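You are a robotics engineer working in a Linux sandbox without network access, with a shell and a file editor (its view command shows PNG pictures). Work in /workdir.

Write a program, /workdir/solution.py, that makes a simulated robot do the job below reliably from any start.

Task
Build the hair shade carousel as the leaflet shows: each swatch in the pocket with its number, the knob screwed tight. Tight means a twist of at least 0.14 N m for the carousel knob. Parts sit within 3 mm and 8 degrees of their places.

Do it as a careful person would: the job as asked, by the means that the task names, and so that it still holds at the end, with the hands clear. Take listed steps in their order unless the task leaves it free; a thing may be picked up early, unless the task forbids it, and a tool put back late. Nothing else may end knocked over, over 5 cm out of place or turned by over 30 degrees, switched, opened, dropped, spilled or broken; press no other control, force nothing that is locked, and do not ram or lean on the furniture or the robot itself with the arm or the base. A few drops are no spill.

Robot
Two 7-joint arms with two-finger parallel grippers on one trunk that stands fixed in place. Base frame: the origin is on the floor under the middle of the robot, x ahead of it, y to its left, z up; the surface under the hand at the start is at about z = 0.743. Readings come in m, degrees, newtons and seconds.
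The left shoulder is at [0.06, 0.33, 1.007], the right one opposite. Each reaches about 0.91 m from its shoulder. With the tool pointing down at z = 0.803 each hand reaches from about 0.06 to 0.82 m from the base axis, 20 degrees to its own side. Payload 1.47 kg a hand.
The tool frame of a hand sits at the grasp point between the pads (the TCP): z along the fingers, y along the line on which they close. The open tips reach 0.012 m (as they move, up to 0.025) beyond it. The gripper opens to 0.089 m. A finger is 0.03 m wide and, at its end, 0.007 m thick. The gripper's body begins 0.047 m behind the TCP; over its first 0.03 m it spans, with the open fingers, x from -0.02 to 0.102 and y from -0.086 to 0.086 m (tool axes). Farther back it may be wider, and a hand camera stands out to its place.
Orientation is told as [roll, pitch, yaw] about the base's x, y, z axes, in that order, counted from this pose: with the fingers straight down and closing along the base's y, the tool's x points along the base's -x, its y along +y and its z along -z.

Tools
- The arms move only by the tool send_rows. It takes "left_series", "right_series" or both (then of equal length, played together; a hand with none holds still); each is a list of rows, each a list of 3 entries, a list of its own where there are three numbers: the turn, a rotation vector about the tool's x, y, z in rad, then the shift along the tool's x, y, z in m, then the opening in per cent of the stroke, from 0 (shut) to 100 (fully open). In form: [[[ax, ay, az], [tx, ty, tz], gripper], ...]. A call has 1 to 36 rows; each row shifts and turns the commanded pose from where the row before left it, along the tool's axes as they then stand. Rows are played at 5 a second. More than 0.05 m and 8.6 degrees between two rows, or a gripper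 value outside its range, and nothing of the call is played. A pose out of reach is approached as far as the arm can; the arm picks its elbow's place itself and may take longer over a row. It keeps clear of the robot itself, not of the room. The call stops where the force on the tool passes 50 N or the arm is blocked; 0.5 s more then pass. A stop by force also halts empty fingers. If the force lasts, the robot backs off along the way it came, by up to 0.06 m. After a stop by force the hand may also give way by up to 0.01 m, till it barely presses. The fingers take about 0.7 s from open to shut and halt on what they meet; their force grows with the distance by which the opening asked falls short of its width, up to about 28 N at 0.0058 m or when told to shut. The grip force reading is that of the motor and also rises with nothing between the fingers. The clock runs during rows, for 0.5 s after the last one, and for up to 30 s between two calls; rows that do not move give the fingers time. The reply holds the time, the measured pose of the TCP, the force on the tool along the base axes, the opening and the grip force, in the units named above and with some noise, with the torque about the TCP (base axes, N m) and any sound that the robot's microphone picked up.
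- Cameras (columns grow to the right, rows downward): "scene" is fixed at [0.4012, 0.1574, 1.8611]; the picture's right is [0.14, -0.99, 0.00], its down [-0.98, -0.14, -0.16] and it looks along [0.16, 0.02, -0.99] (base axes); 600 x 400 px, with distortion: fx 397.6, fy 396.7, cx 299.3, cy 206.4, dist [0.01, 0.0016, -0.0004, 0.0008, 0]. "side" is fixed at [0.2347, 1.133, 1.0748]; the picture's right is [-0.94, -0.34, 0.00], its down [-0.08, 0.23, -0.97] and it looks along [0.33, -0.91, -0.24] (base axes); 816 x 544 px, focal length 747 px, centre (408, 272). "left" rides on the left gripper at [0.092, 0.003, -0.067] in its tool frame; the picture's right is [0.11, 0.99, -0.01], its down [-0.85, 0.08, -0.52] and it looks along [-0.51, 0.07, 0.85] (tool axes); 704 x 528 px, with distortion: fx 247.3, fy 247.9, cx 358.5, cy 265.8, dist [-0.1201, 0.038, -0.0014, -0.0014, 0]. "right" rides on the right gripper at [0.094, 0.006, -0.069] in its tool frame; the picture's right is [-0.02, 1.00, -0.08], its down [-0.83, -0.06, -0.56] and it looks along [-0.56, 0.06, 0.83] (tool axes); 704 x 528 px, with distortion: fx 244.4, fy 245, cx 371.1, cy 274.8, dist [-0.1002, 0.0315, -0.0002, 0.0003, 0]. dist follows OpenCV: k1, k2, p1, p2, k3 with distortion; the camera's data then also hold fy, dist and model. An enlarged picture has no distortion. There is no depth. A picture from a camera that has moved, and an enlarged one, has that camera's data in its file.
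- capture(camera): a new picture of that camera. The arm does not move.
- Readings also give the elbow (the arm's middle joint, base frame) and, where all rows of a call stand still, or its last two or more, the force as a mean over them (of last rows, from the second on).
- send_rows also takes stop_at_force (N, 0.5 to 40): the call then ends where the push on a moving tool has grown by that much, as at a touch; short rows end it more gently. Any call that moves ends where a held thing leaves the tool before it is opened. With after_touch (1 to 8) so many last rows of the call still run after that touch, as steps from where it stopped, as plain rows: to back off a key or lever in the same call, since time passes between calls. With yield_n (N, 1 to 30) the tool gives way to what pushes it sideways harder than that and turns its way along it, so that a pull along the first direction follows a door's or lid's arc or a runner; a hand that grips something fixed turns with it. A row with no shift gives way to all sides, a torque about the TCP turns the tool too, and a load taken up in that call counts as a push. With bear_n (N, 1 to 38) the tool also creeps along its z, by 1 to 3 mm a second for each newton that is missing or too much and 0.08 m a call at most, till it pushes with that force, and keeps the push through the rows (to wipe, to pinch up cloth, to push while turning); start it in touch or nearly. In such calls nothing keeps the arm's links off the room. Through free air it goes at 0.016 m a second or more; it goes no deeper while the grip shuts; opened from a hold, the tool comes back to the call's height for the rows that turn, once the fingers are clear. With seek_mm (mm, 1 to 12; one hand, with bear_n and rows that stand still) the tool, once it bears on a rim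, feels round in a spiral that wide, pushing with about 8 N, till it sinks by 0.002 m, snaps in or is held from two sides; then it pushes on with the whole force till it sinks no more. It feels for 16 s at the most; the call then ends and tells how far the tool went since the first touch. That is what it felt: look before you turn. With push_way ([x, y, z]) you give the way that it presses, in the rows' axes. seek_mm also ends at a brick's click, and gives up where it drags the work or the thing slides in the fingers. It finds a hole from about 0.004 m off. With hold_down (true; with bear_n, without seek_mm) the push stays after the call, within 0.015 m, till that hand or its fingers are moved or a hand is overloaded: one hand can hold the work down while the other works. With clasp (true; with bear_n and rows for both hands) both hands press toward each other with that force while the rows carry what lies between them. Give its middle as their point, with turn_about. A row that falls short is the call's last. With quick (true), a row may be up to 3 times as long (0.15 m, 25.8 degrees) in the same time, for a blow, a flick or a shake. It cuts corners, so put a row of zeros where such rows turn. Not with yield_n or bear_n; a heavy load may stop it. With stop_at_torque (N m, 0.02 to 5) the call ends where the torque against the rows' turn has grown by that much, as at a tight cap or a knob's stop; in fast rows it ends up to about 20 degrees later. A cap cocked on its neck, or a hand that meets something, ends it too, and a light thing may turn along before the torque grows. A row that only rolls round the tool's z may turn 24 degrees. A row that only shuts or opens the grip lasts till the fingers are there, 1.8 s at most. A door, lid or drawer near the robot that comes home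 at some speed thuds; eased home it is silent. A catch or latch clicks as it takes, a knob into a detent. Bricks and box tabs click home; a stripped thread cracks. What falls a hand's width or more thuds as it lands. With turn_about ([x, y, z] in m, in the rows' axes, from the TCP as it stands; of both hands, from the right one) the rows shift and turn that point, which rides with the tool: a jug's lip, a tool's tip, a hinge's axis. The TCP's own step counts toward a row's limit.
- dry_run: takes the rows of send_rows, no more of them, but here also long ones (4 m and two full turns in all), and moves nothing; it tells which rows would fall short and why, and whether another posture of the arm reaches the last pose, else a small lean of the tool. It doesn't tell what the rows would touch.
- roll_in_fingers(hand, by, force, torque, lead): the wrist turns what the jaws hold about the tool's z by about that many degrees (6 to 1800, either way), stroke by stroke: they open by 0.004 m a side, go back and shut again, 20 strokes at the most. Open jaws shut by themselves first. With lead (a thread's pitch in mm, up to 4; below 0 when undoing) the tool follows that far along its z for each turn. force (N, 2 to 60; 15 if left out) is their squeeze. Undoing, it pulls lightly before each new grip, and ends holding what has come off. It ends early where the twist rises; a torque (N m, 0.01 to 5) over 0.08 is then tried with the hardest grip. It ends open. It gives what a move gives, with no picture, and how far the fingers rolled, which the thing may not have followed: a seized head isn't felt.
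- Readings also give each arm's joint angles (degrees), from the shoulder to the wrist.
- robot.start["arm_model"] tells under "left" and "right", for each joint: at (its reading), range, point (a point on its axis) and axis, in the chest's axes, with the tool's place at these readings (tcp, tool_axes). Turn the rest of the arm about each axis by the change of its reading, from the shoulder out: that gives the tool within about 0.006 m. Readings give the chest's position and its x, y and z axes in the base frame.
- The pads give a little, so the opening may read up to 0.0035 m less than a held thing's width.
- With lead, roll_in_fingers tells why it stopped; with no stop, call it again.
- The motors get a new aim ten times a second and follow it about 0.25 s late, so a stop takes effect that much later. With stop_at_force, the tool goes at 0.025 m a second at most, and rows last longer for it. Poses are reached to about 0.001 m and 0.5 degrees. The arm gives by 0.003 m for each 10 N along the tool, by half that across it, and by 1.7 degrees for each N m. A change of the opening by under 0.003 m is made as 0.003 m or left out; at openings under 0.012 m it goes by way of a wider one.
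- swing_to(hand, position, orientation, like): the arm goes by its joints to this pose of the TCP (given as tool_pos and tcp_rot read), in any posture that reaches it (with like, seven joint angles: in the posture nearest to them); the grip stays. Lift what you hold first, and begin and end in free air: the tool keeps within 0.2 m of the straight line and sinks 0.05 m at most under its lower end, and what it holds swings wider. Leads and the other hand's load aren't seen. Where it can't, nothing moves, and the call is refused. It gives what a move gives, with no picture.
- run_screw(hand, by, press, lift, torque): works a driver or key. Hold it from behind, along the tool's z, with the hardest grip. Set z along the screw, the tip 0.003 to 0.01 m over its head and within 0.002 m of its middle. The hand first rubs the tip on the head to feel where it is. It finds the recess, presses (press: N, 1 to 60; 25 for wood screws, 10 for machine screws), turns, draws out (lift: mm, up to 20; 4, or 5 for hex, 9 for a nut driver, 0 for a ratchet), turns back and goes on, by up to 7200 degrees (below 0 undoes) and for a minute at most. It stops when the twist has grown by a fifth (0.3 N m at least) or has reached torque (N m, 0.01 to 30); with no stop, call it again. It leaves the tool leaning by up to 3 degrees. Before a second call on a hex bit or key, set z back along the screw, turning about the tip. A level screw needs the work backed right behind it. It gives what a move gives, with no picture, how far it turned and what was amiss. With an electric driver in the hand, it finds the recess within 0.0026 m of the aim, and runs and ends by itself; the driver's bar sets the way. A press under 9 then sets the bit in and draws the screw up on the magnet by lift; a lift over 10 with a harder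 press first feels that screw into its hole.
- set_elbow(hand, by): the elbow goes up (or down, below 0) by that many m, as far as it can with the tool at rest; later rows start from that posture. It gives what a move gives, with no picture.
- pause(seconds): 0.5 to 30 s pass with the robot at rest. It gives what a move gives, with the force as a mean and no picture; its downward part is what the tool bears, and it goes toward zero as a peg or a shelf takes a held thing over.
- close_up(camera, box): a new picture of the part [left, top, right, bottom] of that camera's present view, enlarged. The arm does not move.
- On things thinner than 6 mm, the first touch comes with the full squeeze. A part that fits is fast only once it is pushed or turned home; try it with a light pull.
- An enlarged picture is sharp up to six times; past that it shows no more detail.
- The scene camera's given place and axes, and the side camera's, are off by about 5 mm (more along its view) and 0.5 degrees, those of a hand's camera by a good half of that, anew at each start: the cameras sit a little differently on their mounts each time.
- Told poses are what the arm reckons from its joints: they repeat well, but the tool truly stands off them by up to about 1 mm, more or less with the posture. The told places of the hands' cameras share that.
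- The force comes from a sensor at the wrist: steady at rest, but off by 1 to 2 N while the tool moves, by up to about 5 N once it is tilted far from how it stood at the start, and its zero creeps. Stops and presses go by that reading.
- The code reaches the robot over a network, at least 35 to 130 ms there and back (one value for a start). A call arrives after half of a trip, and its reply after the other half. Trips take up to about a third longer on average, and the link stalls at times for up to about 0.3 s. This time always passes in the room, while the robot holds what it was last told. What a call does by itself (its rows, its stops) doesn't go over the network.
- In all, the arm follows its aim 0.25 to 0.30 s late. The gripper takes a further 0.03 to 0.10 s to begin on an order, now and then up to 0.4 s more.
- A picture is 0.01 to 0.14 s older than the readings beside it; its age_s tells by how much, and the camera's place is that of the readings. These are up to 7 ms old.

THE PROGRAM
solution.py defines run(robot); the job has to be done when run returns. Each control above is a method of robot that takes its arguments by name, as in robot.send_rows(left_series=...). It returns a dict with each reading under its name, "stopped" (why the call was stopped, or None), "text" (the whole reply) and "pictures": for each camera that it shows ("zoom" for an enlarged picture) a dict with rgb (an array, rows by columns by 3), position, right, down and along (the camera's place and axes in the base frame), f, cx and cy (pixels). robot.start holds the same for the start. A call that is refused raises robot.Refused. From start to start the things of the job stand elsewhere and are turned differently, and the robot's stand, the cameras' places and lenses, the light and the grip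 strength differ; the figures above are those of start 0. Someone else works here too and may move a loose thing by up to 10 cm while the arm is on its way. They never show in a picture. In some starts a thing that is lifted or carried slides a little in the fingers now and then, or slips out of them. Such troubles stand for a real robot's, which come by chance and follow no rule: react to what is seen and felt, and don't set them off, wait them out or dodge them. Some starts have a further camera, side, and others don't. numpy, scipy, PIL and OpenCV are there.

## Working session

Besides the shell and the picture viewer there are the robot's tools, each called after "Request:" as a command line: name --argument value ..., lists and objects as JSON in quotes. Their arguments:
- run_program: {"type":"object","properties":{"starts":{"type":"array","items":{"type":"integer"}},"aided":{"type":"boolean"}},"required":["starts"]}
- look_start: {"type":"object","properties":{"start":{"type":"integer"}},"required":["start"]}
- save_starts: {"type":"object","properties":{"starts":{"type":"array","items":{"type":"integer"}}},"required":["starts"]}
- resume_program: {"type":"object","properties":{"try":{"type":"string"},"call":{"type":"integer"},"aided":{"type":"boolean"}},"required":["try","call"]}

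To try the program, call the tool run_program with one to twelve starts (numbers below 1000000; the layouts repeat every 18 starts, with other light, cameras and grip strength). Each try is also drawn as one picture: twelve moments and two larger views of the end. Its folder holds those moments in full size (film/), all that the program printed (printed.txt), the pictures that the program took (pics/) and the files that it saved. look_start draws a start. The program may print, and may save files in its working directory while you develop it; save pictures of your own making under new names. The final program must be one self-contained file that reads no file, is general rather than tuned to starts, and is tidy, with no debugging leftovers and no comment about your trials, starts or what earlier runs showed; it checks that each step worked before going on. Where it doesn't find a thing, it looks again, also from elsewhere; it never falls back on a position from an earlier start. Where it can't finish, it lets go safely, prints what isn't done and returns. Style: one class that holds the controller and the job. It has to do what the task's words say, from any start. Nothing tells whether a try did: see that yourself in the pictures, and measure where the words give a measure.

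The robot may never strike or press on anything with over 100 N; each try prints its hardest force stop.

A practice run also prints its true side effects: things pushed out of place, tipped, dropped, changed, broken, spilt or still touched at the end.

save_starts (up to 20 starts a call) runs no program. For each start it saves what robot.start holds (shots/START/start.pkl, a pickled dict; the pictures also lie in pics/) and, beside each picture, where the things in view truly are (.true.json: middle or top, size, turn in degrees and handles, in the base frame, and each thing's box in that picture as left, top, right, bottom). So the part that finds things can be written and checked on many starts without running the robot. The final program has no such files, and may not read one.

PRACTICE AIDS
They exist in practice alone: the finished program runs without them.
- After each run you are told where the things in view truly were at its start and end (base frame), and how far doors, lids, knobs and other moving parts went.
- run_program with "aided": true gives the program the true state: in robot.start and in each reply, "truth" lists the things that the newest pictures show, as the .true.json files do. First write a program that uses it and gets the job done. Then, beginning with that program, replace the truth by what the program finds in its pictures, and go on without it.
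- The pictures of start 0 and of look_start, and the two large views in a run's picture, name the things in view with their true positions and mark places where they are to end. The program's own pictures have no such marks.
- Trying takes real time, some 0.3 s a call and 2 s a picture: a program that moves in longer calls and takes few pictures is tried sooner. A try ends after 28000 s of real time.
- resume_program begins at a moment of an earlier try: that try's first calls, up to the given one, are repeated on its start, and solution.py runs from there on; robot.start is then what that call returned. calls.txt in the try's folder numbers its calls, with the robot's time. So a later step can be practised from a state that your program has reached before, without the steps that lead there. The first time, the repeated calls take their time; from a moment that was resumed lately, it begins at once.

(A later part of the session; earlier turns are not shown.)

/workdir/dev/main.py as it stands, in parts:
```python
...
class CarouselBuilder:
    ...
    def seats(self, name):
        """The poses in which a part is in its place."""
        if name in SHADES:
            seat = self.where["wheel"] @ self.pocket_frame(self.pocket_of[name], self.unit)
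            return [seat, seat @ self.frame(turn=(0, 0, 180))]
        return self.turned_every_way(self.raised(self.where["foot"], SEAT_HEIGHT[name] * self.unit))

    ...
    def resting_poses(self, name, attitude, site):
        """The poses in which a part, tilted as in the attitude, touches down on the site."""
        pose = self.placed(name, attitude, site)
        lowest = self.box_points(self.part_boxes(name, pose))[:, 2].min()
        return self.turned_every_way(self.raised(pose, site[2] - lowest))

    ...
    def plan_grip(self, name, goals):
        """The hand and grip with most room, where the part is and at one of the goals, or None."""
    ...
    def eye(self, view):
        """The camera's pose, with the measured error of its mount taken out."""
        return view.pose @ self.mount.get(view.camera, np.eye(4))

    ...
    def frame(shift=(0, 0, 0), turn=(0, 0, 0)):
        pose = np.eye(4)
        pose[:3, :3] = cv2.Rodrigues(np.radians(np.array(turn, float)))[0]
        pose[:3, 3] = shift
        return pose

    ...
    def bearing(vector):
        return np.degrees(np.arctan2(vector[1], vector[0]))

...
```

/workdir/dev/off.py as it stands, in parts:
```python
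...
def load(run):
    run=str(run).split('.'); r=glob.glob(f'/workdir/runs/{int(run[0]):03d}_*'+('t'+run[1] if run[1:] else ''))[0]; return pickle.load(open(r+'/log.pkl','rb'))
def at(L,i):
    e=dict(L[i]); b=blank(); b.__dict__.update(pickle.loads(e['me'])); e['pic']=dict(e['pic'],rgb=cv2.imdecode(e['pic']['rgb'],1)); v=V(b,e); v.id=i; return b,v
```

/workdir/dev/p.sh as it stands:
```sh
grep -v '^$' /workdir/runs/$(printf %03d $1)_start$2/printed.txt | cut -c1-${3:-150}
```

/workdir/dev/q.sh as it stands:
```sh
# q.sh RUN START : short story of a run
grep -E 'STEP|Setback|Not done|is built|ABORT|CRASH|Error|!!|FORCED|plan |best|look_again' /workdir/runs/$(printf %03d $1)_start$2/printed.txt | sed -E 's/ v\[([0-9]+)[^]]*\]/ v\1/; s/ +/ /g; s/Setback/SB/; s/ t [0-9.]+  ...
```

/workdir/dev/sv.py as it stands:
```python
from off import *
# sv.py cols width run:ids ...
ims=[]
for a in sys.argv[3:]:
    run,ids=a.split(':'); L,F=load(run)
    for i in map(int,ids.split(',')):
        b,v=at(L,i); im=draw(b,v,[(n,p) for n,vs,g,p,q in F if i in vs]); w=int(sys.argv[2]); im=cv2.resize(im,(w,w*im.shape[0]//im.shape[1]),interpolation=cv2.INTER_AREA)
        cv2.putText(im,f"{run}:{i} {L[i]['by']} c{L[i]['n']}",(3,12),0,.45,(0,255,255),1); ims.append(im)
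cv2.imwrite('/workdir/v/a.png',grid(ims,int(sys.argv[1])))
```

```bash
cd /workdir; sh dev/q.sh 22 18 | head -120
```

```text
STEP screw_on knob call 110
 fit knob v32 best0 q0.99 [595.3 496.1 747.5] tilt 0.0 ERR [ 0.3 0.1 -0.4] ttilt 0
 fit knob v32 best1 q0.99 [595.4 495.8 747.5] tilt 1.1 ERR [ 0.3 -0. -0.5] ttilt 0
 plan knob left spin 0 lean 0 [ 0. 0. 28.6]
 fit knob v34 look_again q0.99 [595. 496.5 748.1] tilt 0.0 ERR [-0. 0.5 0.2] ttilt 0
 FORCED DROP knob [595. 496.5 868.8]
 !! 131 heard thud
SB: the knob slipped out of the fingers
 fit knob v37 best0 q0.99 [595.1 495.8 747.7] tilt 0.0 ERR [ 0.1 -0.2 -0.2] ttilt 0
 fit knob v37 best1 q0.99 [595.2 495.6 747.7] tilt 0.6 ERR [ 0.1 -0.3 -0.2] ttilt 0
 plan knob left spin 0 lean 0 [ 0. 0. 28.6]
 fit knob v39 look_again q0.99 [594.9 496.2 748.3] tilt 0.0 ERR [-0.1 0.2 0.4] ttilt 0
 fit knob v43 best0 q1.00 [404. 130.2 819.9] tilt 0.0 ERR [-0. -0.8 -0.1] ttilt 0
 fit knob v43 best1 q1.00 [403.8 130.2 819.9] tilt 0.7 ERR [-0.1 -0.8 -0. ] ttilt 0
 fit knob v45 best0 q0.98 [404.5 130.2 812.5] tilt 0.0 ERR [ 0.5 -0.8 0.6] ttilt 0
 fit knob v45 best1 q0.99 [404.4 130.3 812.5] tilt 0.4 ERR [ 0.5 -0.7 0.6] ttilt 0
STEP install 1.0 call 257
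 plan 1.0 right spin 2 lean 0 [-0. 0. 65.2]
 fit 1.0 v57 look_again q1.00 [ 607.7 -158.4 748.9] tilt 0.1 ERR [ 0.8 -0.4 1. ] ttilt 0
 FORCED DROP 1.0 [481.6 92.5 921.3]
SB: swatch 1.0 slipped out of the fingers
 fit 1.0 v62 best0 q0.85 [479.1 69.7 749. ] tilt 91.0 ERR [1.4 0.5 0.2] ttilt 92
 fit 1.0 v62 best1 q0.89 [479. 69.4 749.5] tilt 92.3 ERR [ 1.4 0.3 -0.2] ttilt 92
 plan 1.0 left spin -142 lean 42 [23.9 -0.9 65.5]
SB: swatch 1.0 has shifted in the fingers
 fit 1.0 v72 best0 q0.88 [ 305.8 -162.4 749. ] tilt 91.6 ERR [ 0.8 1. -0.2] ttilt 92
 fit 1.0 v72 best1 q0.92 [ 305.8 -162.4 749.9] tilt 91.8 ERR [0.8 1. 0.6] ttilt 92
 plan 1.0 left spin -61 lean 42 [24. 0.1 38.2]
 fit 1.0 v80 look_again q0.99 [432.8 185.4 784.4] tilt 0.4 ERR [-0.2 0.6 1.6] ttilt 0
STEP install 5.6 call 396
 plan 5.6 right spin -17 lean 0 [ 7. 0. 65.2]
 fit 5.6 v91 look_again q0.99 [562.1 -90.8 748.9] tilt 0.1 ERR [0.1 0.2 1. ] ttilt 0
 FORCED DROP 5.6 [535.6 -73.6 946.7]
 !! 408 heard thud
SB: swatch 5.6 slipped out of the fingers
 fit 5.6 v97 best0 q0.96 [549. -76.7 759.6] tilt 90.5 ERR [ 0.5 -1.3 0.2] ttilt 90
 fit 6.4 v104 best0 q0.41 [611.6 -73.1 761.2] tilt 98.9 ERR [ 1.1 4.9 -4.2] ttilt 90
 fit 6.4 v104 best1 q0.94 [611.8 -75.6 759.1] tilt 90.3 ERR [ 1.4 -0.3 -0.1] ttilt 90
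 plan 5.6 left spin -8 lean 0 [ 15.8 -12.6 53. ]
 fit 5.6 v111 best0 q0.92 [ 305.8 -100.2 749.6] tilt 92.5 ERR [ 0.1 -2.1 -0.2] ttilt 92
 plan 5.6 right spin 36 lean 0 [20.2 0.1 27.2]
 fit 5.6 v117 best0 q0.84 [339.9 -97.5 749.8] tilt 92.6 ERR [-0.4 -1.3 -0. ] ttilt 92
 fit 5.6 v117 best1 q0.92 [339.8 -97. 749.5] tilt 93.1 ERR [-0.6 -0.7 -0.7] ttilt 92
 plan 5.6 right spin 7 lean 0 [-20.2 0.1 27. ]
 fit 5.6 v123 best0 q0.91 [ 351.5 -105.7 749.6] tilt 92.7 ERR [-0.6 -0.7 -0.4] ttilt 92
 plan 5.6 right spin 10 lean 0 [20.2 -0. 27.1]
 fit 5.6 v129 best0 q0.89 [ 350.2 -104.2 750.1] tilt 92.9 ERR [-0.9 -1.1 -0. ] ttilt 92
 fit 5.6 v129 best1 q0.96 [ 350.2 -103.6 750.6] tilt 93.0 ERR [-0.8 -0.6 0.4] ttilt 92
 plan 5.6 right spin 10 lean 0 [20.2 -0.1 27. ]
 fit 5.6 v135 best0 q0.86 [ 349.5 -104. 749.7] tilt 92.8 ERR [-0.8 -0.7 -0.3] ttilt 92
 fit 5.6 v135 best1 q0.95 [ 349.8 -103.9 750.2] tilt 93.0 ERR [-0.6 -0.6 0. ] ttilt 92
 plan 5.6 right spin 9 lean 0 [20.2 -0. 27. ]
SB: swatch 5.6 has not gone home
 fit 5.6 v142 best0 q0.85 [ 353. -104.7 749.3] tilt 92.6 ERR [ 0.1 -0.8 -0.6] ttilt 92
 fit 5.6 v142 best1 q0.95 [ 353. -104.5 750.3] tilt 93.1 ERR [ 0.1 -0.7 0.1] ttilt 92
 plan 5.6 right spin 10 lean 0 [20.2 -0. 27. ]
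 fit 5.6 v148 best0 q0.68 [ 349. -103.1 750.6] tilt 92.9 ERR [ 0. -1. 0.5] ttilt 92
 fit 5.6 v148 best1 q0.95 [ 348.7 -103.3 750. ] tilt 92.9 ERR [-0.3 -1.2 -0. ] ttilt 92
 plan 5.6 right spin 12 lean 0 [-20.2 0.1 27.1]
 fit 5.6 v154 best0 q0.90 [ 349.8 -103.4 750.2] tilt 93.0 ERR [-0.5 -1.1 0. ] ttilt 92
 fit 5.6 v154 best1 q0.90 [ 349.8 -103.4 750. ] tilt 92.7 ERR [-0.5 -1.1 0.1] ttilt 92
 plan 5.6 right spin 11 lean 0 [20.2 -0. 27. ]
 fit 5.6 v160 best0 q0.79 [ 349.9 -103.6 749.7] tilt 92.6 ERR [-1.3 -1.4 -0.1] ttilt 92
 fit 5.6 v160 best1 q0.94 [ 350.3 -103.6 750.3] tilt 93.0 ERR [-1. -1.3 0.1] ttilt 92
 plan 5.6 right spin 11 lean 0 [-20.2 -0.2 27. ]
 fit 5.6 v166 best0 q0.68 [ 350.5 -104.1 749.9] tilt 92.7 ERR [-0.3 -1.3 -0. ] ttilt 92
 fit 5.6 v166 best1 q0.95 [ 350.3 -103.5 750.1] tilt 92.8 ERR [-0.5 -0.7 0.1] ttilt 92
 plan 5.6 right spin 10 lean 0 [-20.2 0.1 27.1]
 fit 5.6 v172 best0 q0.91 [ 350.4 -103.7 749.5] tilt 92.8 ERR [ 0.1 -0.5 -0.5] ttilt 92
 plan 5.6 right spin 9 lean 0 [20.2 -0.2 27.1]
SB: swatch 5.6 has not gone home
 fit 5.6 v179 best0 q0.89 [ 349.9 -104.6 749.3] tilt 92.8 ERR [-0.2 -0.5 -0.7] ttilt 92
 fit 5.6 v179 best1 q0.95 [ 349.9 -104.5 750.3] tilt 93.0 ERR [-0.1 -0.6 0.2] ttilt 92
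 plan 5.6 right spin 10 lean 0 [20.2 -0.2 27.1]
 fit 5.6 v185 best0 q0.69 [ 351.9 -104.3 750.3] tilt 92.7 ERR [-0. -0.4 0.3] ttilt 92
 fit 5.6 v185 best1 q0.95 [ 351.8 -104.3 750.2] tilt 92.9 ERR [-0.1 -0.4 0.1] ttilt 92
 plan 5.6 right spin 10 lean 0 [-20.2 0.1 27.1]
 fit 5.6 v191 best0 q0.67 [ 350.6 -103.3 751.2] tilt 93.0 ERR [-0.3 -0.5 1. ] ttilt 92
 fit 5.6 v191 best1 q0.94 [ 350.1 -103.6 750.4] tilt 92.9 ERR [-0.7 -0.8 0.3] ttilt 92
 plan 5.6 right spin 10 lean 0 [20.2 -0.1 27.1]
 fit 5.6 v197 best0 q0.88 [ 347.8 -102. 749.9] tilt 92.7 ERR [-0.8 -1.2 -0.1] ttilt 92
 fit 5.6 v197 best1 q0.95 [ 348. -101.9 750.2] tilt 92.8 ERR [-0.7 -1.1 0.2] ttilt 92
 plan 5.6 right spin 12 lean 0 [-20.2 0.1 27.1]
 fit 5.6 v203 best0 q0.92 [ 348.3 -101.5 750.9] tilt 92.9 ERR [-0.2 -0.9 0.9] ttilt 92
 plan 5.6 right spin 12 lean 0 [20.2 -0.1 27.1]
 fit 5.6 v209 best0 q0.88 [ 351.1 -104.8 750.3] tilt 92.5 ERR [-0.6 -1. 0.5] ttilt 92
 fit 5.6 v209 best1 q0.95 [ 351.1 -104.8 749.8] tilt 92.9 ERR [-0.6 -0.9 -0.3] ttilt 92
 plan 5.6 right spin 13 lean 0 [-20.2 0.1 27.1]
SB: swatch 5.6 has not gone home
 fit 5.6 v216 best0 q0.68 [ 349.7 -102.6 750.4] tilt 92.8 ERR [-0.1 -0.8 0.5] ttilt 92
 fit 5.6 v216 best1 q0.95 [ 349.4 -102.7 750. ] tilt 92.8 ERR [-0.3 -0.9 -0. ] ttilt 92
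 plan 5.6 right spin 12 lean 0 [-20.2 0.1 27.1]
 fit 5.6 v222 best0 q0.94 [ 348.7 -102. 749.6] tilt 93.1 ERR [-0.4 -0.7 -0.7] ttilt 92
 plan 5.6 right spin 11 lean 0 [20.2 -0. 27. ]
 fit 5.6 v228 best0 q0.87 [ 351.8 -103.8 749.5] tilt 92.9 ERR [-0.7 -1.3 -0.5] ttilt 92
 fit 5.6 v228 best1 q0.95 [ 351.5 -103.7 750. ] tilt 92.9 ERR [-0.9 -1.3 -0.1] ttilt 92
 plan 5.6 right spin 11 lean 0 [-20.2 0.1 27. ]
 fit 5.6 v234 best0 q0.91 [ 350.1 -103.7 749.2] tilt 92.6 ERR [-0.7 -0.9 -0.6] ttilt 92
 plan 5.6 right spin 10 lean 0 [20.2 -0.1 27.2]
 fit 5.6 v240 best0 q0.95 [ 349.2 -102.1 750.1] tilt 92.7 ERR [-0.4 -1.5 0.1] ttilt 92
 plan 5.6 right spin 12 lean 0 [20.2 -0. 27.1]
 fit 5.6 v246 best0 q0.87 [ 348.3 -101.4 749.7] tilt 92.7 ERR [ 0. -1. -0.3] ttilt 92
 fit 5.6 v246 best1 q0.95 [ 348.3 -101.4 750.4] tilt 93.0 ERR [ 0.1 -1. 0.3] ttilt 92
 plan 5.6 right spin 13 lean 0 [-20.2 0.1 27. ]
SB: swatch 5.6 has not gone home
 fit 5.6 v253 best0 q0.95 [ 348.5 -102. 750.2] tilt 92.6 ERR [-0.3 -1.1 0.3] ttilt 92
 plan 5.6 right spin 12 lean 0 [20.2 -0.1 27.2]
 fit 5.6 v259 best0 q0.76 [ 350.3 -103.7 750.7] tilt 92.8 ERR [ 0.4 -0.7 0.7] ttilt 92
 fit 5.6 v259 best1 q0.87 [ 349.9 -103.7 750.6] tilt 92.8 ERR [ 0. -0.8 0.6] ttilt 92
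 plan 5.6 right spin 12 lean 0 [-20.2 0.5 27.1]
 fit 5.6 v265 best0 q0.91 [ 349.7 -101.9 749.8] tilt 92.9 ERR [-0.7 -1.3 -0.2] ttilt 92
 plan 5.6 right spin 13 lean 0 [20.2 -0.1 27.1]
 fit 5.6 v271 best0 q0.88 [ 351.3 -103.2 749.7] tilt 92.7 ERR [-0.3 -0.5 -0.2] ttilt 92
 fit 5.6 v271 best1 q0.93 [ 351.3 -103.1 750.7] tilt 93.2 ERR [-0.2 -0.4 0.4] ttilt 92
 plan 5.6 right spin 13 lean 0 [20.2 -0.1 27.1]
 fit 5.6 v277 best0 q0.95 [ 348.7 -102. 750.2] tilt 92.8 ERR [-0.8 -1.4 0.2] ttilt 92
 plan 5.6 right spin 12 lean 0 [20.2 -0.2 27.1]
 fit 5.6 v283 best0 q0.90 [ 348. -101.2 750. ] tilt 92.6 ERR [ 0.2 -1.9 0.1] ttilt 92
 fit 5.6 v283 best1 q0.94 [ 347.9 -100.4 749.1] tilt 92.5 ERR [ 0. -1.1 -0.7] ttilt 92
 plan 5.6 right spin 15 lean 0 [20.2 -0.1 27.2]
```

```bash
cd /workdir; for s in 20 23 24; do echo == $s; sh dev/q.sh 22 $s | grep -v 'fit knob' | grep -v best0 | head -70; done
```

```text
== 20
STEP screw_on knob call 103
 plan knob left spin 0 lean 0 [ 0. 0. 28.6]
 FORCED DROP knob [604.8 544.8 837.5]
SB: the knob slipped out of the fingers
 plan knob left spin 0 lean 0 [ 0. 0. 28.6]
STEP install 5.6 call 355
 plan 5.6 right spin -4 lean 0 [-7. 0. 64.4]
 fit 5.6 v80 look_again q0.95 [ 660.5 -111.9 739.9] tilt 0.3 ERR [0.7 0.9 1.5] ttilt 0
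 FORCED DROP 5.6 [610.4 -23.9 936. ]
 !! 367 heard thud
SB: swatch 5.6 slipped out of the fingers
 fit 5.6 v88 best1 q0.64 [602.6 -26.3 736.4] tilt 0.2 ERR [-0.5 0.6 2. ] ttilt 0
 plan 5.6 right spin -5 lean 0 [ 7. 0. 64.4]
 fit 5.6 v94 look_again q0.99 [603.7 -25.9 735.5] tilt 0.2 ERR [0.8 1. 1.2] ttilt 0
 fit 5.6 v98 look_again q0.99 [476.6 166.1 774.5] tilt 0.6 ERR [1. 1.1 1.1] ttilt 0
STEP install 7.3 call 439
 fit 7.3 v105 best1 q0.64 [583.7 -74.8 740.6] tilt 0.3 ERR [-0.4 1.1 2.3] ttilt 0
 plan 7.3 right spin -6 lean 0 [ 7. 0. 64.4]
 fit 7.3 v112 look_again q0.96 [584.7 -74.6 740.1] tilt 0.3 ERR [0.8 1.2 1.7] ttilt 0
 FORCED DROP 7.3 [397.9 155.7 935.5]
 !! 468 heard thud, thud
SB: swatch 7.3 slipped out of the fingers
 fit 7.3 v115 best1 q0.89 [361.9 232.8 741.3] tilt 92.6 ERR [-0.9 -0.5 0.5] ttilt 92
SB: no hand gets at swatch 7.3
SB: no hand gets at swatch 7.3
 fit 7.3 v131 best1 q0.87 [362. 232.5 741.8] tilt 92.4 ERR [-0.7 -0.8 1.1] ttilt 92
SB: no hand gets at swatch 7.3
SB: no hand gets at swatch 7.3
SB: no hand gets at swatch 7.3
 fit 7.3 v155 best1 q0.90 [361.9 232.7 741.5] tilt 92.7 ERR [-0.9 -0.6 0.6] ttilt 92
SB: no hand gets at swatch 7.3
 fit 7.3 v163 best1 q0.95 [362.2 232.7 741.4] tilt 92.5 ERR [-0.5 -0.6 0.6] ttilt 92
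SB: no hand gets at swatch 7.3
 fit 7.3 v171 best1 q0.95 [362.1 232.6 741.4] tilt 92.5 ERR [-0.6 -0.7 0.6] ttilt 92
SB: no hand gets at swatch 7.3
 fit 7.3 v179 best1 q0.91 [361.8 232.8 741.6] tilt 92.6 ERR [-0.9 -0.5 0.8] ttilt 92
SB: no hand gets at swatch 7.3
STEP install 8.1 call 615
 plan 8.1 right spin -13 lean 10 [ 0.5 0. 64.4]
 fit 8.1 v185 look_again q0.99 [720.5 -66.9 739.8] tilt 0.3 ERR [0.6 0.8 1.4] ttilt 0
 FORCED DROP 8.1 [580.2 9.3 935.9]
 !! 627 heard thud
SB: swatch 8.1 slipped out of the fingers
 fit 8.1 v193 best1 q0.96 [581.2 10.2 741.9] tilt 92.2 ERR [-0.3 -0.2 1.3] ttilt 92
 plan 8.1 right spin -31 lean 15 [-23.5 -0. 32.2]
 fit 8.1 v206 best1 q0.92 [ 433.3 -121. 741.9] tilt 93.5 ERR [-0.4 -0. 0.5] ttilt 92
 plan 8.1 right spin 35 lean 0 [20.2 0.1 26.5]
 fit 8.1 v218 best1 q0.92 [417.4 -96.1 741.9] tilt 93.2 ERR [-0.3 1. 0.6] ttilt 92
 plan 8.1 left spin 121 lean 42 [24.2 -0.1 63.9]
SB: swatch 8.1 is not held so that it can be set down
 plan 8.1 right spin 5 lean 1 [-0. 0. 64.4]
 fit 8.1 v238 look_again q1.00 [ 401.4 -122.4 735.9] tilt 0.9 ERR [1. 0.8 1.6] ttilt 1
 fit 8.1 v242 look_again q0.99 [371.3 125.2 775.1] tilt 0.4 ERR [0. 1. 1.7] ttilt 0
STEP install 7.3 call 858
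SB: no hand gets at swatch 7.3
 fit 7.3 v260 best1 q0.92 [361.9 232.9 741.5] tilt 92.9 ERR [-0.8 -0.3 0.4] ttilt 92
SB: no hand gets at swatch 7.3
SB: no hand gets at swatch 7.3
SB: no hand gets at swatch 7.3
 fit 7.3 v284 best1 q0.91 [362.1 232.8 741.5] tilt 92.6 ERR [-0.7 -0.4 0.7] ttilt 92
SB: no hand gets at swatch 7.3
 fit 7.3 v292 best1 q0.96 [361.8 232.5 741.7] tilt 92.4 ERR [-0.9 -0.8 1. ] ttilt 92
SB: no hand gets at swatch 7.3
 fit 7.3 v300 best1 q0.95 [362. 232.5 742. ] tilt 92.3 ERR [-0.7 -0.8 1.4] ttilt 92
SB: no hand gets at swatch 7.3
SB: no hand gets at swatch 7.3
SB: no hand gets at swatch 7.3
 fit 7.3 v324 best1 q0.89 [362.1 232.8 741.2] tilt 92.8 ERR [-0.6 -0.5 0.2] ttilt 92
SB: no hand gets at swatch 7.3
STEP install 7.3 call 1022
== 23
STEP screw_on knob call 107
 plan knob left spin 0 lean 0 [ 0. 0. 28.6]
 FORCED DROP knob [677.4 328.9 868.4]
SB: the knob slipped out of the fingers
 plan knob left spin 0 lean 0 [ 0. 0. 28.6]
STEP install 6.4 call 365
 plan 6.4 right spin -18 lean 10 [ 7.4 -0. 64.3]
 fit 6.4 v86 look_again q0.99 [ 772.5 -202.7 747.7] tilt 0.3 ERR [-0.4 1.4 0.1] ttilt 0
 FORCED DROP 6.4 [ 765.3 -201.6 834.3]
SB: swatch 6.4 slipped out of the fingers
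 fit 6.4 v92 best1 q0.93 [ 808. -251.7 753. ] tilt 86.3 ERR [-0.5 2.6 -0.3] ttilt 86
 plan 6.4 right spin 65 lean 42 [23.8 3.9 24. ]
SB: the fingers met something on the way to swatch 6.4
 fit 6.4 v101 best1 q0.95 [ 808. -251.8 753.2] tilt 86.1 ERR [-0.4 2.5 0.1] ttilt 86
 plan 6.4 right spin 65 lean 42 [-23.8 -4.2 24.1]
SB: the fingers met something on the way to swatch 6.4
 fit 6.4 v110 best1 q0.94 [ 808.3 -251.8 752.8] tilt 86.3 ERR [-0.2 2.5 -0.6] ttilt 86
 plan 6.4 right spin 64 lean 42 [23.8 3.8 29.1]
SB: the fingers met something on the way to swatch 6.4
 fit 6.4 v119 best1 q0.94 [ 808.3 -251.8 752.5] tilt 86.2 ERR [-0.2 2.5 -0.7] ttilt 86
 plan 6.4 right spin 65 lean 42 [23.8 3.9 24.1]
SB: the fingers met something on the way to swatch 6.4
 fit 6.4 v128 best1 q0.95 [ 808.4 -251.9 753.4] tilt 86.2 ERR [0. 2.4 0.1] ttilt 86
 plan 6.4 right spin 64 lean 42 [-23.8 -4.2 29.1]
 !! 518 heard thud
SB: swatch 6.4 slipped out of the fingers
 plan 6.4 right spin 32 lean 0 [20.1 0.7 27.2]
 !! 579 right hand  row 34 (row 34: joint 3, 7 at its end (1 is at the shoulder); short by 0.002 m and 6.0 deg
 fit 6.4 v153 best1 q0.91 [ 438.1 -111.1 751.5] tilt 93.5 ERR [-0.5 0.6 0.9] ttilt 92
 plan 6.4 left spin 104 lean 42 [-24.1 0.1 32.5]
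 fit 6.4 v163 look_again q1.00 [455.8 57.2 784.9] tilt 0.7 ERR [ 0.8 -1.3 2.2] ttilt 0
STEP install 7.3 call 621
 plan 7.3 right spin -5 lean 0 [-7. -0. 65.6]
 fit 7.3 v164 look_again q0.93 [ 654.7 -289.4 748.1] tilt 0.3 ERR [-0.2 0.7 0.4] ttilt 0
 FORCED DROP 7.3 [ 661.9 -289.5 869.7]
SB: swatch 7.3 slipped out of the fingers
 fit 7.3 v173 best1 q0.83 [ 642.1 -322.2 759.3] tilt 88.8 ERR [-0.9 2.1 -0.8] ttilt 89
 plan 7.3 right spin -90 lean 15 [ 9.4 21.1 34. ]
SB: the fingers met something on the way to swatch 7.3
 fit 7.3 v182 best1 q0.83 [ 642.3 -322.4 758.7] tilt 88.4 ERR [-0.9 1.8 -1.2] ttilt 89
 plan 7.3 right spin -93 lean 15 [ 9.4 21.1 66.4]
 fit 7.3 v190 best1 q0.93 [ 412.8 -153.2 749.6] tilt 92.0 ERR [-1.2 -0.5 0.2] ttilt 92
 plan 7.3 right spin 49 lean 15 [-23.4 -0.1 32.7]
SB: swatch 7.3 slipped out of the fingers
 fit 7.3 v198 best1 q0.95 [ 459.8 -109. 748.9] tilt 92.2 ERR [ 0.2 0.8 -0.8] ttilt 92
 plan 7.3 right spin 85 lean 50 [-23.1 0.1 36.4]
 fit 7.3 v210 look_again q0.99 [498.8 78.7 784.1] tilt 0.7 ERR [0.2 1.4 1.5] ttilt 0
STEP install 8.1 call 788
 plan 8.1 right spin -7 lean 0 [-7. -0. 65.6]
 fit 8.1 v211 look_again q0.99 [ 705.3 -157.8 748.3] tilt 0.1 ERR [-0.7 1.3 0.7] ttilt 0
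 FORCED DROP 8.1 [537.3 101.4 947.8]
 !! 800 heard thud
SB: swatch 8.1 slipped out of the fingers
 fit 8.1 v214 best1 q0.78 [543.8 168. 750.3] tilt 92.0 ERR [ 0.7 -0.5 0.9] ttilt 92
 plan 8.1 left spin 10 lean 0 [-20.2 -0.1 59.8]
 fit 8.1 v222 best1 q0.86 [ 414.4 -129.1 749.5] tilt 92.5 ERR [ 0.3 0.8 -0.3] ttilt 92
 plan 8.1 right spin 84 lean 42 [24. -0.1 65.2]
 plan 8.1 left spin 6 lean 0 [ 7. 0. 65.6]
 fit 8.1 v238 look_again q0.99 [ 420.7 -130.1 743.6] tilt 0.2 ERR [ 0.8 -0.1 1. ] ttilt 0
 fit 8.1 v244 look_again q0.98 [512.8 99.5 783.9] tilt 0.3 ERR [ 0. -0.4 1.3] ttilt 0
== 24
STEP install ring call 49
 plan ring left spin 0 lean 0 [ 0. 0. 25.9]
 fit ring v21 look_again q1.00 [462.2 505.6 740.3] tilt 0.0 ERR [0.2 0.6 0.6] ttilt 0
SB: the fingers met something on the way to the ring
 plan ring left spin -60 lean 0 [ 0. 0. 25.9]
 fit ring v26 look_again q1.00 [462. 505.1 740.2] tilt 0.0 ERR [0. 0.1 0.5] ttilt 0
SB: the fingers met something on the way to the ring
 plan ring left spin 45 lean 0 [ 0. 0. 25.9]
 fit ring v31 look_again q0.99 [461.9 506. 740.9] tilt 0.0 ERR [-0.1 1. 1.1] ttilt 0
SB: the fingers met something on the way to the ring
 plan ring left spin 75 lean 0 [ 0. 0. 25.9]
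 fit ring v36 look_again q1.00 [461.4 505.8 740.7] tilt 0.0 ERR [-0.6 0.8 1. ] ttilt 0
STEP screw_on knob call 156
 plan knob left spin 0 lean 0 [ 0. 0. 28.7]
 FORCED DROP knob [461.2 365.6 872.2]
 !! 177 heard thud
SB: the knob slipped out of the fingers
 plan knob left spin 0 lean 0 [ 0. 0. 28.7]
STEP install 5.6 call 370
 plan 5.6 right spin -21 lean 0 [-7. -0. 66.1]
 fit 5.6 v91 look_again q0.98 [ 615. -185.7 740.6] tilt 0.1 ERR [1.1 0.3 0.4] ttilt 0
 FORCED DROP 5.6 [472.3 54.8 942.3]
 !! 382 heard thud
SB: swatch 5.6 slipped out of the fingers
 fit 5.6 v94 best1 q0.91 [491.5 14.6 742.2] tilt 92.3 ERR [ 2. -1. 0.5] ttilt 92
SB: no hand gets at swatch 5.6
 fit 5.6 v103 best1 q0.92 [491.3 14.6 742.3] tilt 92.9 ERR [ 1.8 -1. 0.1] ttilt 92
SB: no hand gets at swatch 5.6
 fit 5.6 v113 best1 q0.90 [491.3 14.4 742.3] tilt 93.0 ERR [ 1.8 -1.1 0.1] ttilt 92
SB: no hand gets at swatch 5.6
 fit 5.6 v122 best1 q0.90 [491.1 14.5 742.1] tilt 93.3 ERR [ 1.6 -1.1 -0.3] ttilt 92
SB: no hand gets at swatch 5.6
 fit 5.6 v132 best1 q0.83 [491.4 14.1 743. ] tilt 92.9 ERR [ 1.9 -1.5 0.9] ttilt 92
SB: no hand gets at swatch 5.6
 fit 5.6 v141 best1 q0.92 [491.4 14.3 742.6] tilt 93.0 ERR [ 1.9 -1.3 0.4] ttilt 92
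SB: no hand gets at swatch 5.6
SB: no hand gets at swatch 5.6
 fit 5.6 v160 best1 q0.90 [491.2 14.5 742.3] tilt 92.8 ERR [ 1.7 -1.2 0.2] ttilt 92
SB: no hand gets at swatch 5.6
 fit 5.6 v170 best1 q0.90 [491.4 14.2 742.1] tilt 92.1 ERR [ 1.9 -1.4 0.6] ttilt 92
SB: no hand gets at swatch 5.6
STEP install 6.4 call 572
 plan 6.4 right spin -8 lean 0 [-0. 0. 66.1]
 fit 6.4 v177 look_again q0.99 [ 663.8 -169.9 740.8] tilt 0.2 ERR [0.9 0.1 0.5] ttilt 0
 FORCED DROP 6.4 [ 645.8 -151.1 941.7]
 !! 584 heard thud
SB: swatch 6.4 slipped out of the fingers
 fit 5.6 v183 best1 q0.92 [490.8 14.5 741.9] tilt 92.5 ERR [ 1.4 -0.8 0.1] ttilt 92
 fit 6.4 v190 best1 q0.94 [ 628.7 -137.3 746.7] tilt 92.4 ERR [ 0.3 0.4 -0.1] ttilt 92
 plan 6.4 left spin -55 lean 42 [-24. 0.1 72.9]
 plan 6.4 left spin 56 lean 0 [ 0. 0. 66.1]
 fit 6.4 v205 look_again q0.98 [ 365.5 -119.8 736.6] tilt 0.2 ERR [1.6 0.3 1.3] ttilt 0
 fit 6.4 v209 look_again q0.99 [355. 150.8 777.4] tilt 0.5 ERR [ 0.8 -0.9 1.1] ttilt 0
STEP install 7.3 call 681
 plan 7.3 right spin 12 lean 0 [ 7. -0. 66.1]
 fit 7.3 v210 look_again q0.07 [ 678.7 -100.1 745.4] tilt 3.3 ERR [ -9.9 -27.5 42.1] ttilt 92
SB: swatch 7.3 NOTTHERE
 fit 7.3 v213 best1 q0.90 [655.3 -98.2 746.7] tilt 92.7 ERR [ 0.6 0.4 -0.3] ttilt 92
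 plan 7.3 right spin 12 lean 15 [23.3 0. 65.8]
SB: the fingers met something on the way to swatch 7.3
 plan 7.3 right spin 12 lean 15 [23.2 0.1 73. ]
 plan 7.3 right spin 33 lean 0 [20.1 0.4 27.5]
 plan 7.3 right spin 31 lean 0 [20.1 0.2 27.5]
 plan 7.3 right spin 34 lean 15 [23.4 0.3 32.6]
 !! 829 heard thud
SB: swatch 7.3 slipped out of the fingers
 fit 7.3 v249 best1 q0.99 [ 428.1 -118. 742.2] tilt 92.3 ERR [-0.8 0.3 0.5] ttilt 92
 plan 7.3 right spin -74 lean 42 [-24. 0. 65.9]
 plan 7.3 right spin -41 lean 1 [-7. 0. 66.1]
 fit 7.3 v264 look_again q0.99 [ 365.2 -120.6 736. ] tilt 0.6 ERR [ 0.8 -0.4 0.7] ttilt 1
```

View /workdir/runs/022_start24/film.png

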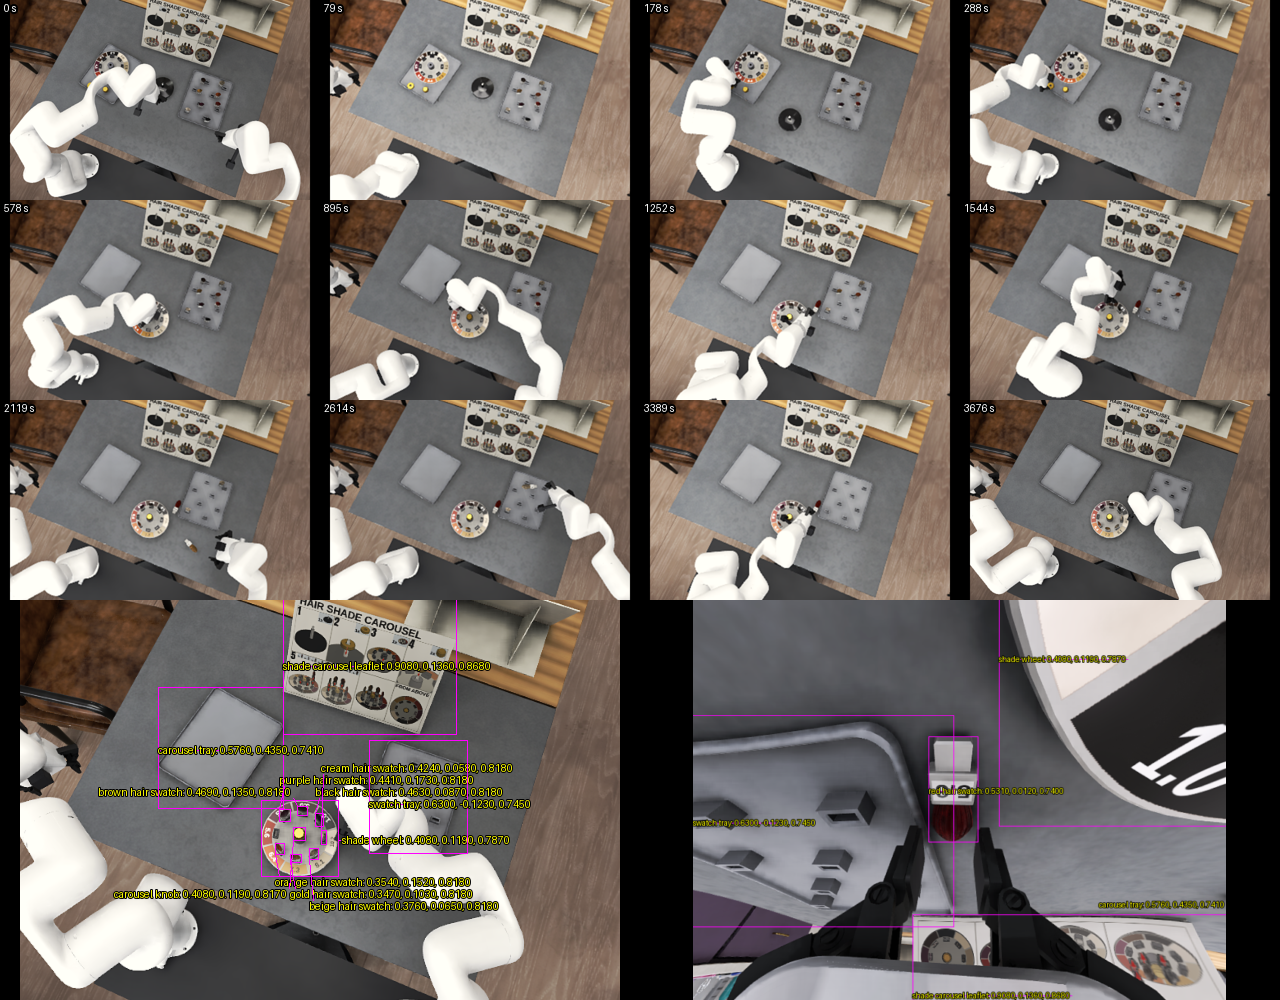

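```bash
cd /workdir; sh dev/p.sh 22 24 | tail -40
```

```text
  fit 5.6 v[337] survey_labels q0.81 [491.2  14.7 742.6] tilt 90.6 ERR [ 1.7 -1.   2.2] ttilt 92
  fit 5.6 v[338, 339, 340, 341, 342, 343, 344] best0 q0.90 [491.7  14.4 741. ] tilt 90.8 ERR [ 2.2 -1.2  0.5] ttilt 92
  fit 5.6 v[338, 339, 340, 341, 342, 343, 344] best1 q0.90 [491.6  14.5 741.7] tilt 92.2 ERR [ 2.1 -1.2  0.1] ttilt 92
  plan 5.6 right spin -40 lean 15 [23.2  0.1 58.9]
  lower 1174 left 0.0 F [-0.6, 0.2, -1.3] w 0.0329
  lower 1178 left 13.6 F [-0.6, 0.0, -0.8] w 0.0329
Setback: the fingers met something on the way to swatch 5.6
  fit wheel v[345] find_carousel q0.91 [408.2 118.6 770.3] tilt 0.2 ERR [ 0.3 -0.4  0.6] ttilt 0
  fit 5.6 v[346] survey_labels q0.80 [491.5  14.6 742.1] tilt 91.0 ERR [ 2.1 -0.8  1.3] ttilt 92
  fit 5.6 v[347, 348, 349, 350, 351, 352, 353] best0 q0.86 [491.3  14.2 741.5] tilt 91.1 ERR [ 1.8 -1.5  0.8] ttilt 92
  fit 5.6 v[347, 348, 349, 350, 351, 352, 353] best1 q0.88 [491.1  14.2 742.1] tilt 92.6 ERR [ 1.6 -1.4  0.2] ttilt 92
  plan 5.6 right spin 139 lean 0 [20.1  0.1 33.2]
  lower 1203 left 0.0 F [-0.4, 0.1, -1.5] w 0.0329
  lower 1206 left 12.6 F [-0.3, -0.2, -0.7] w 0.0329
Setback: the fingers met something on the way to swatch 5.6
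  fit wheel v[354] find_carousel q0.92 [408.4 118.5 770.1] tilt 0.1 ERR [ 0.4 -0.4  0.4] ttilt 0
  fit 5.6 v[355] survey_labels q0.80 [491.2  14.7 742.3] tilt 90.1 ERR [ 1.8 -0.8  2.2] ttilt 92
  fit 5.6 v[356, 357, 358, 359, 360, 361, 362] best0 q0.68 [491.3  14.2 740.9] tilt 90.2 ERR [ 1.9 -1.1  0.7] ttilt 92
  fit 5.6 v[356, 357, 358, 359, 360, 361, 362] best1 q0.92 [491.8  14.3 742. ] tilt 93.0 ERR [ 2.3 -1.2 -0.2] ttilt 92
  plan 5.6 right spin 141 lean 15 [-23.4   0.1  72.2]
  lower 1231 left 0.0 F [-0.6, 0.0, -1.4] w 0.0329
  lower 1234 left 15.3 F [-0.9, -0.3, -0.8] w 0.0331
Setback: the fingers met something on the way to swatch 5.6
  fit wheel v[363] find_carousel q0.92 [408.6 118.6 770.4] tilt 0.2 ERR [ 0.6 -0.4  0.6] ttilt 0
  fit 5.6 v[364] survey_labels q0.78 [492.1  13.9 741.4] tilt 90.8 ERR [ 2.7 -1.7  0.8] ttilt 92
  fit 5.6 v[365, 366, 367, 368, 369, 370, 371] best0 q0.69 [491.3  14.1 741.3] tilt 90.9 ERR [ 1.9 -1.5  0.6] ttilt 92
  fit 5.6 v[365, 366, 367, 368, 369, 370, 371] best1 q0.94 [491.5  14.6 742.2] tilt 92.3 ERR [ 2.  -1.1  0.5] ttilt 92
  plan 5.6 right spin -41 lean 15 [-23.3  -0.1  37.9]
  lower 1259 left 0.0 F [-1.0, 0.0, -1.5] w 0.0324
  lower 1262 left 12.8 F [-0.5, 0.3, -0.6] w 0.0324
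Setback: the fingers met something on the way to swatch 5.6
  fit wheel v[372] find_carousel q0.91 [408.1 118.7 770.2] tilt 0.2 ERR [ 0.1 -0.3  0.5] ttilt 0
  fit 5.6 v[373] survey_labels q0.78 [491.5  14.7 741.5] tilt 89.3 ERR [ 2.  -1.3  2. ] ttilt 92
  fit 5.6 v[374, 375, 376, 377, 378, 379, 380] best0 q0.86 [491.5  13.7 740.9] tilt 89.4 ERR [ 2.1 -1.9  1.4] ttilt 92
  fit 5.6 v[374, 375, 376, 377, 378, 379, 380] best1 q0.92 [491.4  14.3 742.3] tilt 93.3 ERR [ 1.9 -1.4 -0.1] ttilt 92
  plan 5.6 right spin 140 lean 15 [-23.4  -0.2  57.9]
  lower 1290 left 0.0 F [-1.2, -0.3, -1.6] w 0.0329
  lower 1293 left 14.5 F [-1.1, -0.4, -1.1] w 0.0329
Setback: the fingers met something on the way to swatch 5.6
ABORT picture limit
```

```bash
cd /workdir/dev; cat off.py; cat > t40.py <<'E'
from off import *
import time
for key,i in (('22.18',160),('22.20',218)):
    L,F=load(key); b,v=at(L,i)
    name='5.6' if key=='22.18' else '8.1'
    b.tried=[]
    print(key, b.where['foot'][:3,3])
    for x,y in ((.33,-.05),(.33,-.13),(.33,-.2),(.39,-.05),(.39,-.12),(.39,-.2),(.45,-.12)):
        site=np.array([x,y,b.table]); row=''
        t=time.time()
        for p in b.resting_poses(name,b.frame(turn=(0,92,0)),site):
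            b.where[name]=p
            goals=b.resting_poses(name,np.eye(4),site)
            pl=b.plan_grip(name,goals); p2=b.plan_grip(name,b.seats(name))
            row+=f" {b.bearing(p[:3,2]):4.0f}{pl[0][0] if pl else '-'}{p2[0][0] if p2 else '-'}"
        print(x,y,row,round(time.time()-t,1))
E
python3 t40.py
```

```text
# offline harness: builds the class without a robot
import sys,pickle,glob,time,numpy as np,cv2
sys.path.insert(0,'/workdir/dev'); from grid import grid
np.set_printoptions(precision=2,suppress=True,linewidth=170)
src=''
for f in sorted(glob.glob('/workdir/src/*.py')):
    src+=open(f).read()
    if f.endswith('0_head.py') and not glob.glob('/workdir/src/1_*'): src+='\nclass CarouselBuilder:\n'
exec(compile(src,'main','exec'))
def blank(k=1):
    b=CarouselBuilder.__new__(CarouselBuilder); b.unit=k/1000; b.mount={}; b.where={}; b.state={}; b.templates=b.number_templates(); b.table=.743; b.load=None; b.fitted=set(); b.tried=[]; return b
def V(b,e): b.state=e['st']; return b.view_of(e['cam'],e['pic'])
NM=dict(zip('black brown purple red orange gold beige cream'.split(),SHADES))
def truth(T):
    o={}
    for t in T or []:
        n=t['name'].split(); n=NM.get(n[0]) or n[1]
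        if n=='tray': continue
        o[n]=CarouselBuilder.frame([*t['centre'][:2],t['foot_top_z'][0]],(0,0,t['yaw']-90))
    return o
def draw(b,v,items):
    im=v.image[:,:,::-1].clip(0,255).astype(np.uint8).copy()
    for n,p in items:
        for u in b.project(v,b.apply(p,b.visible_edges(n,p,v)[:,:3])).clip(-999,2000): cv2.circle(im,(int(u[0]*16),int(u[1]*16)),20,(0,255,0),-1,cv2.LINE_AA,4)
    return im
def d(b,p,q): return f"{(p[:3,3]-q[:3,3])*1000} {b.turn_of(p@inv(q))}"
def load(run):
    run=str(run).split('.'); r=glob.glob(f'/workdir/runs/{int(run[0]):03d}_*'+('t'+run[1] if run[1:] else ''))[0]; return pickle.load(open(r+'/log.pkl','rb'))
def at(L,i):
    e=dict(L[i]); b=blank(); b.__dict__.update(pickle.loads(e['me'])); e['pic']=dict(e['pic'],rgb=cv2.imdecode(e['pic']['rgb'],1)); v=V(b,e); v.id=i; return b,v
22.18 [0.4  0.13 0.74]Traceback (most recent call last):
  File "/workdir/dev/t40.py", line 14, in <module>
    pl=b.plan_grip(name,goals); p2=b.plan_grip(name,b.seats(name))
  File "main", line 558, in plan_grip
  File "main", line 573, in landmarks
AttributeError: 'CarouselBuilder' object has no attribute 'lens'
```

```bash
cd /workdir/dev; python3 sv.py 3 1300 22.24:18,19,21,26,31,36; sh p.sh 22 24 | sed -n '/install ring/,/install wheel/p' | grep -E 'lower|plan'
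```

```text
  plan ring left spin 0 lean 0 [ 0.   0.  25.9]
  lower 60 left 0.0 F [0.0, 0.4, 0.1] w 0.0697
  lower 65 left 4.1 F [0.3, -0.4, 1.7] w 0.0504
  plan ring left spin -60 lean 0 [ 0.   0.  25.9]
  lower 77 left 0.0 F [0.2, 0.8, 0.0] w 0.0697
  lower 82 left 4.3 F [0.1, 0.6, 0.7] w 0.0508
  plan ring left spin 45 lean 0 [ 0.   0.  25.9]
  lower 94 left 0.0 F [0.2, 0.6, 0.0] w 0.0697
  lower 99 left 3.7 F [0.3, 0.3, 0.5] w 0.0504
  plan ring left spin 75 lean 0 [ 0.   0.  25.9]
  lower 111 left 0.0 F [0.2, 0.9, 0.3] w 0.0697
  lower 116 left 3.5 F [0.3, 1.0, 1.2] w 0.0504
  lower 123 left 0.0 F [0.1, 1.1, -0.5] w 0.0375
  lower 125 left 37.7 F [0.0, 1.0, 0.5] w 0.0368
```

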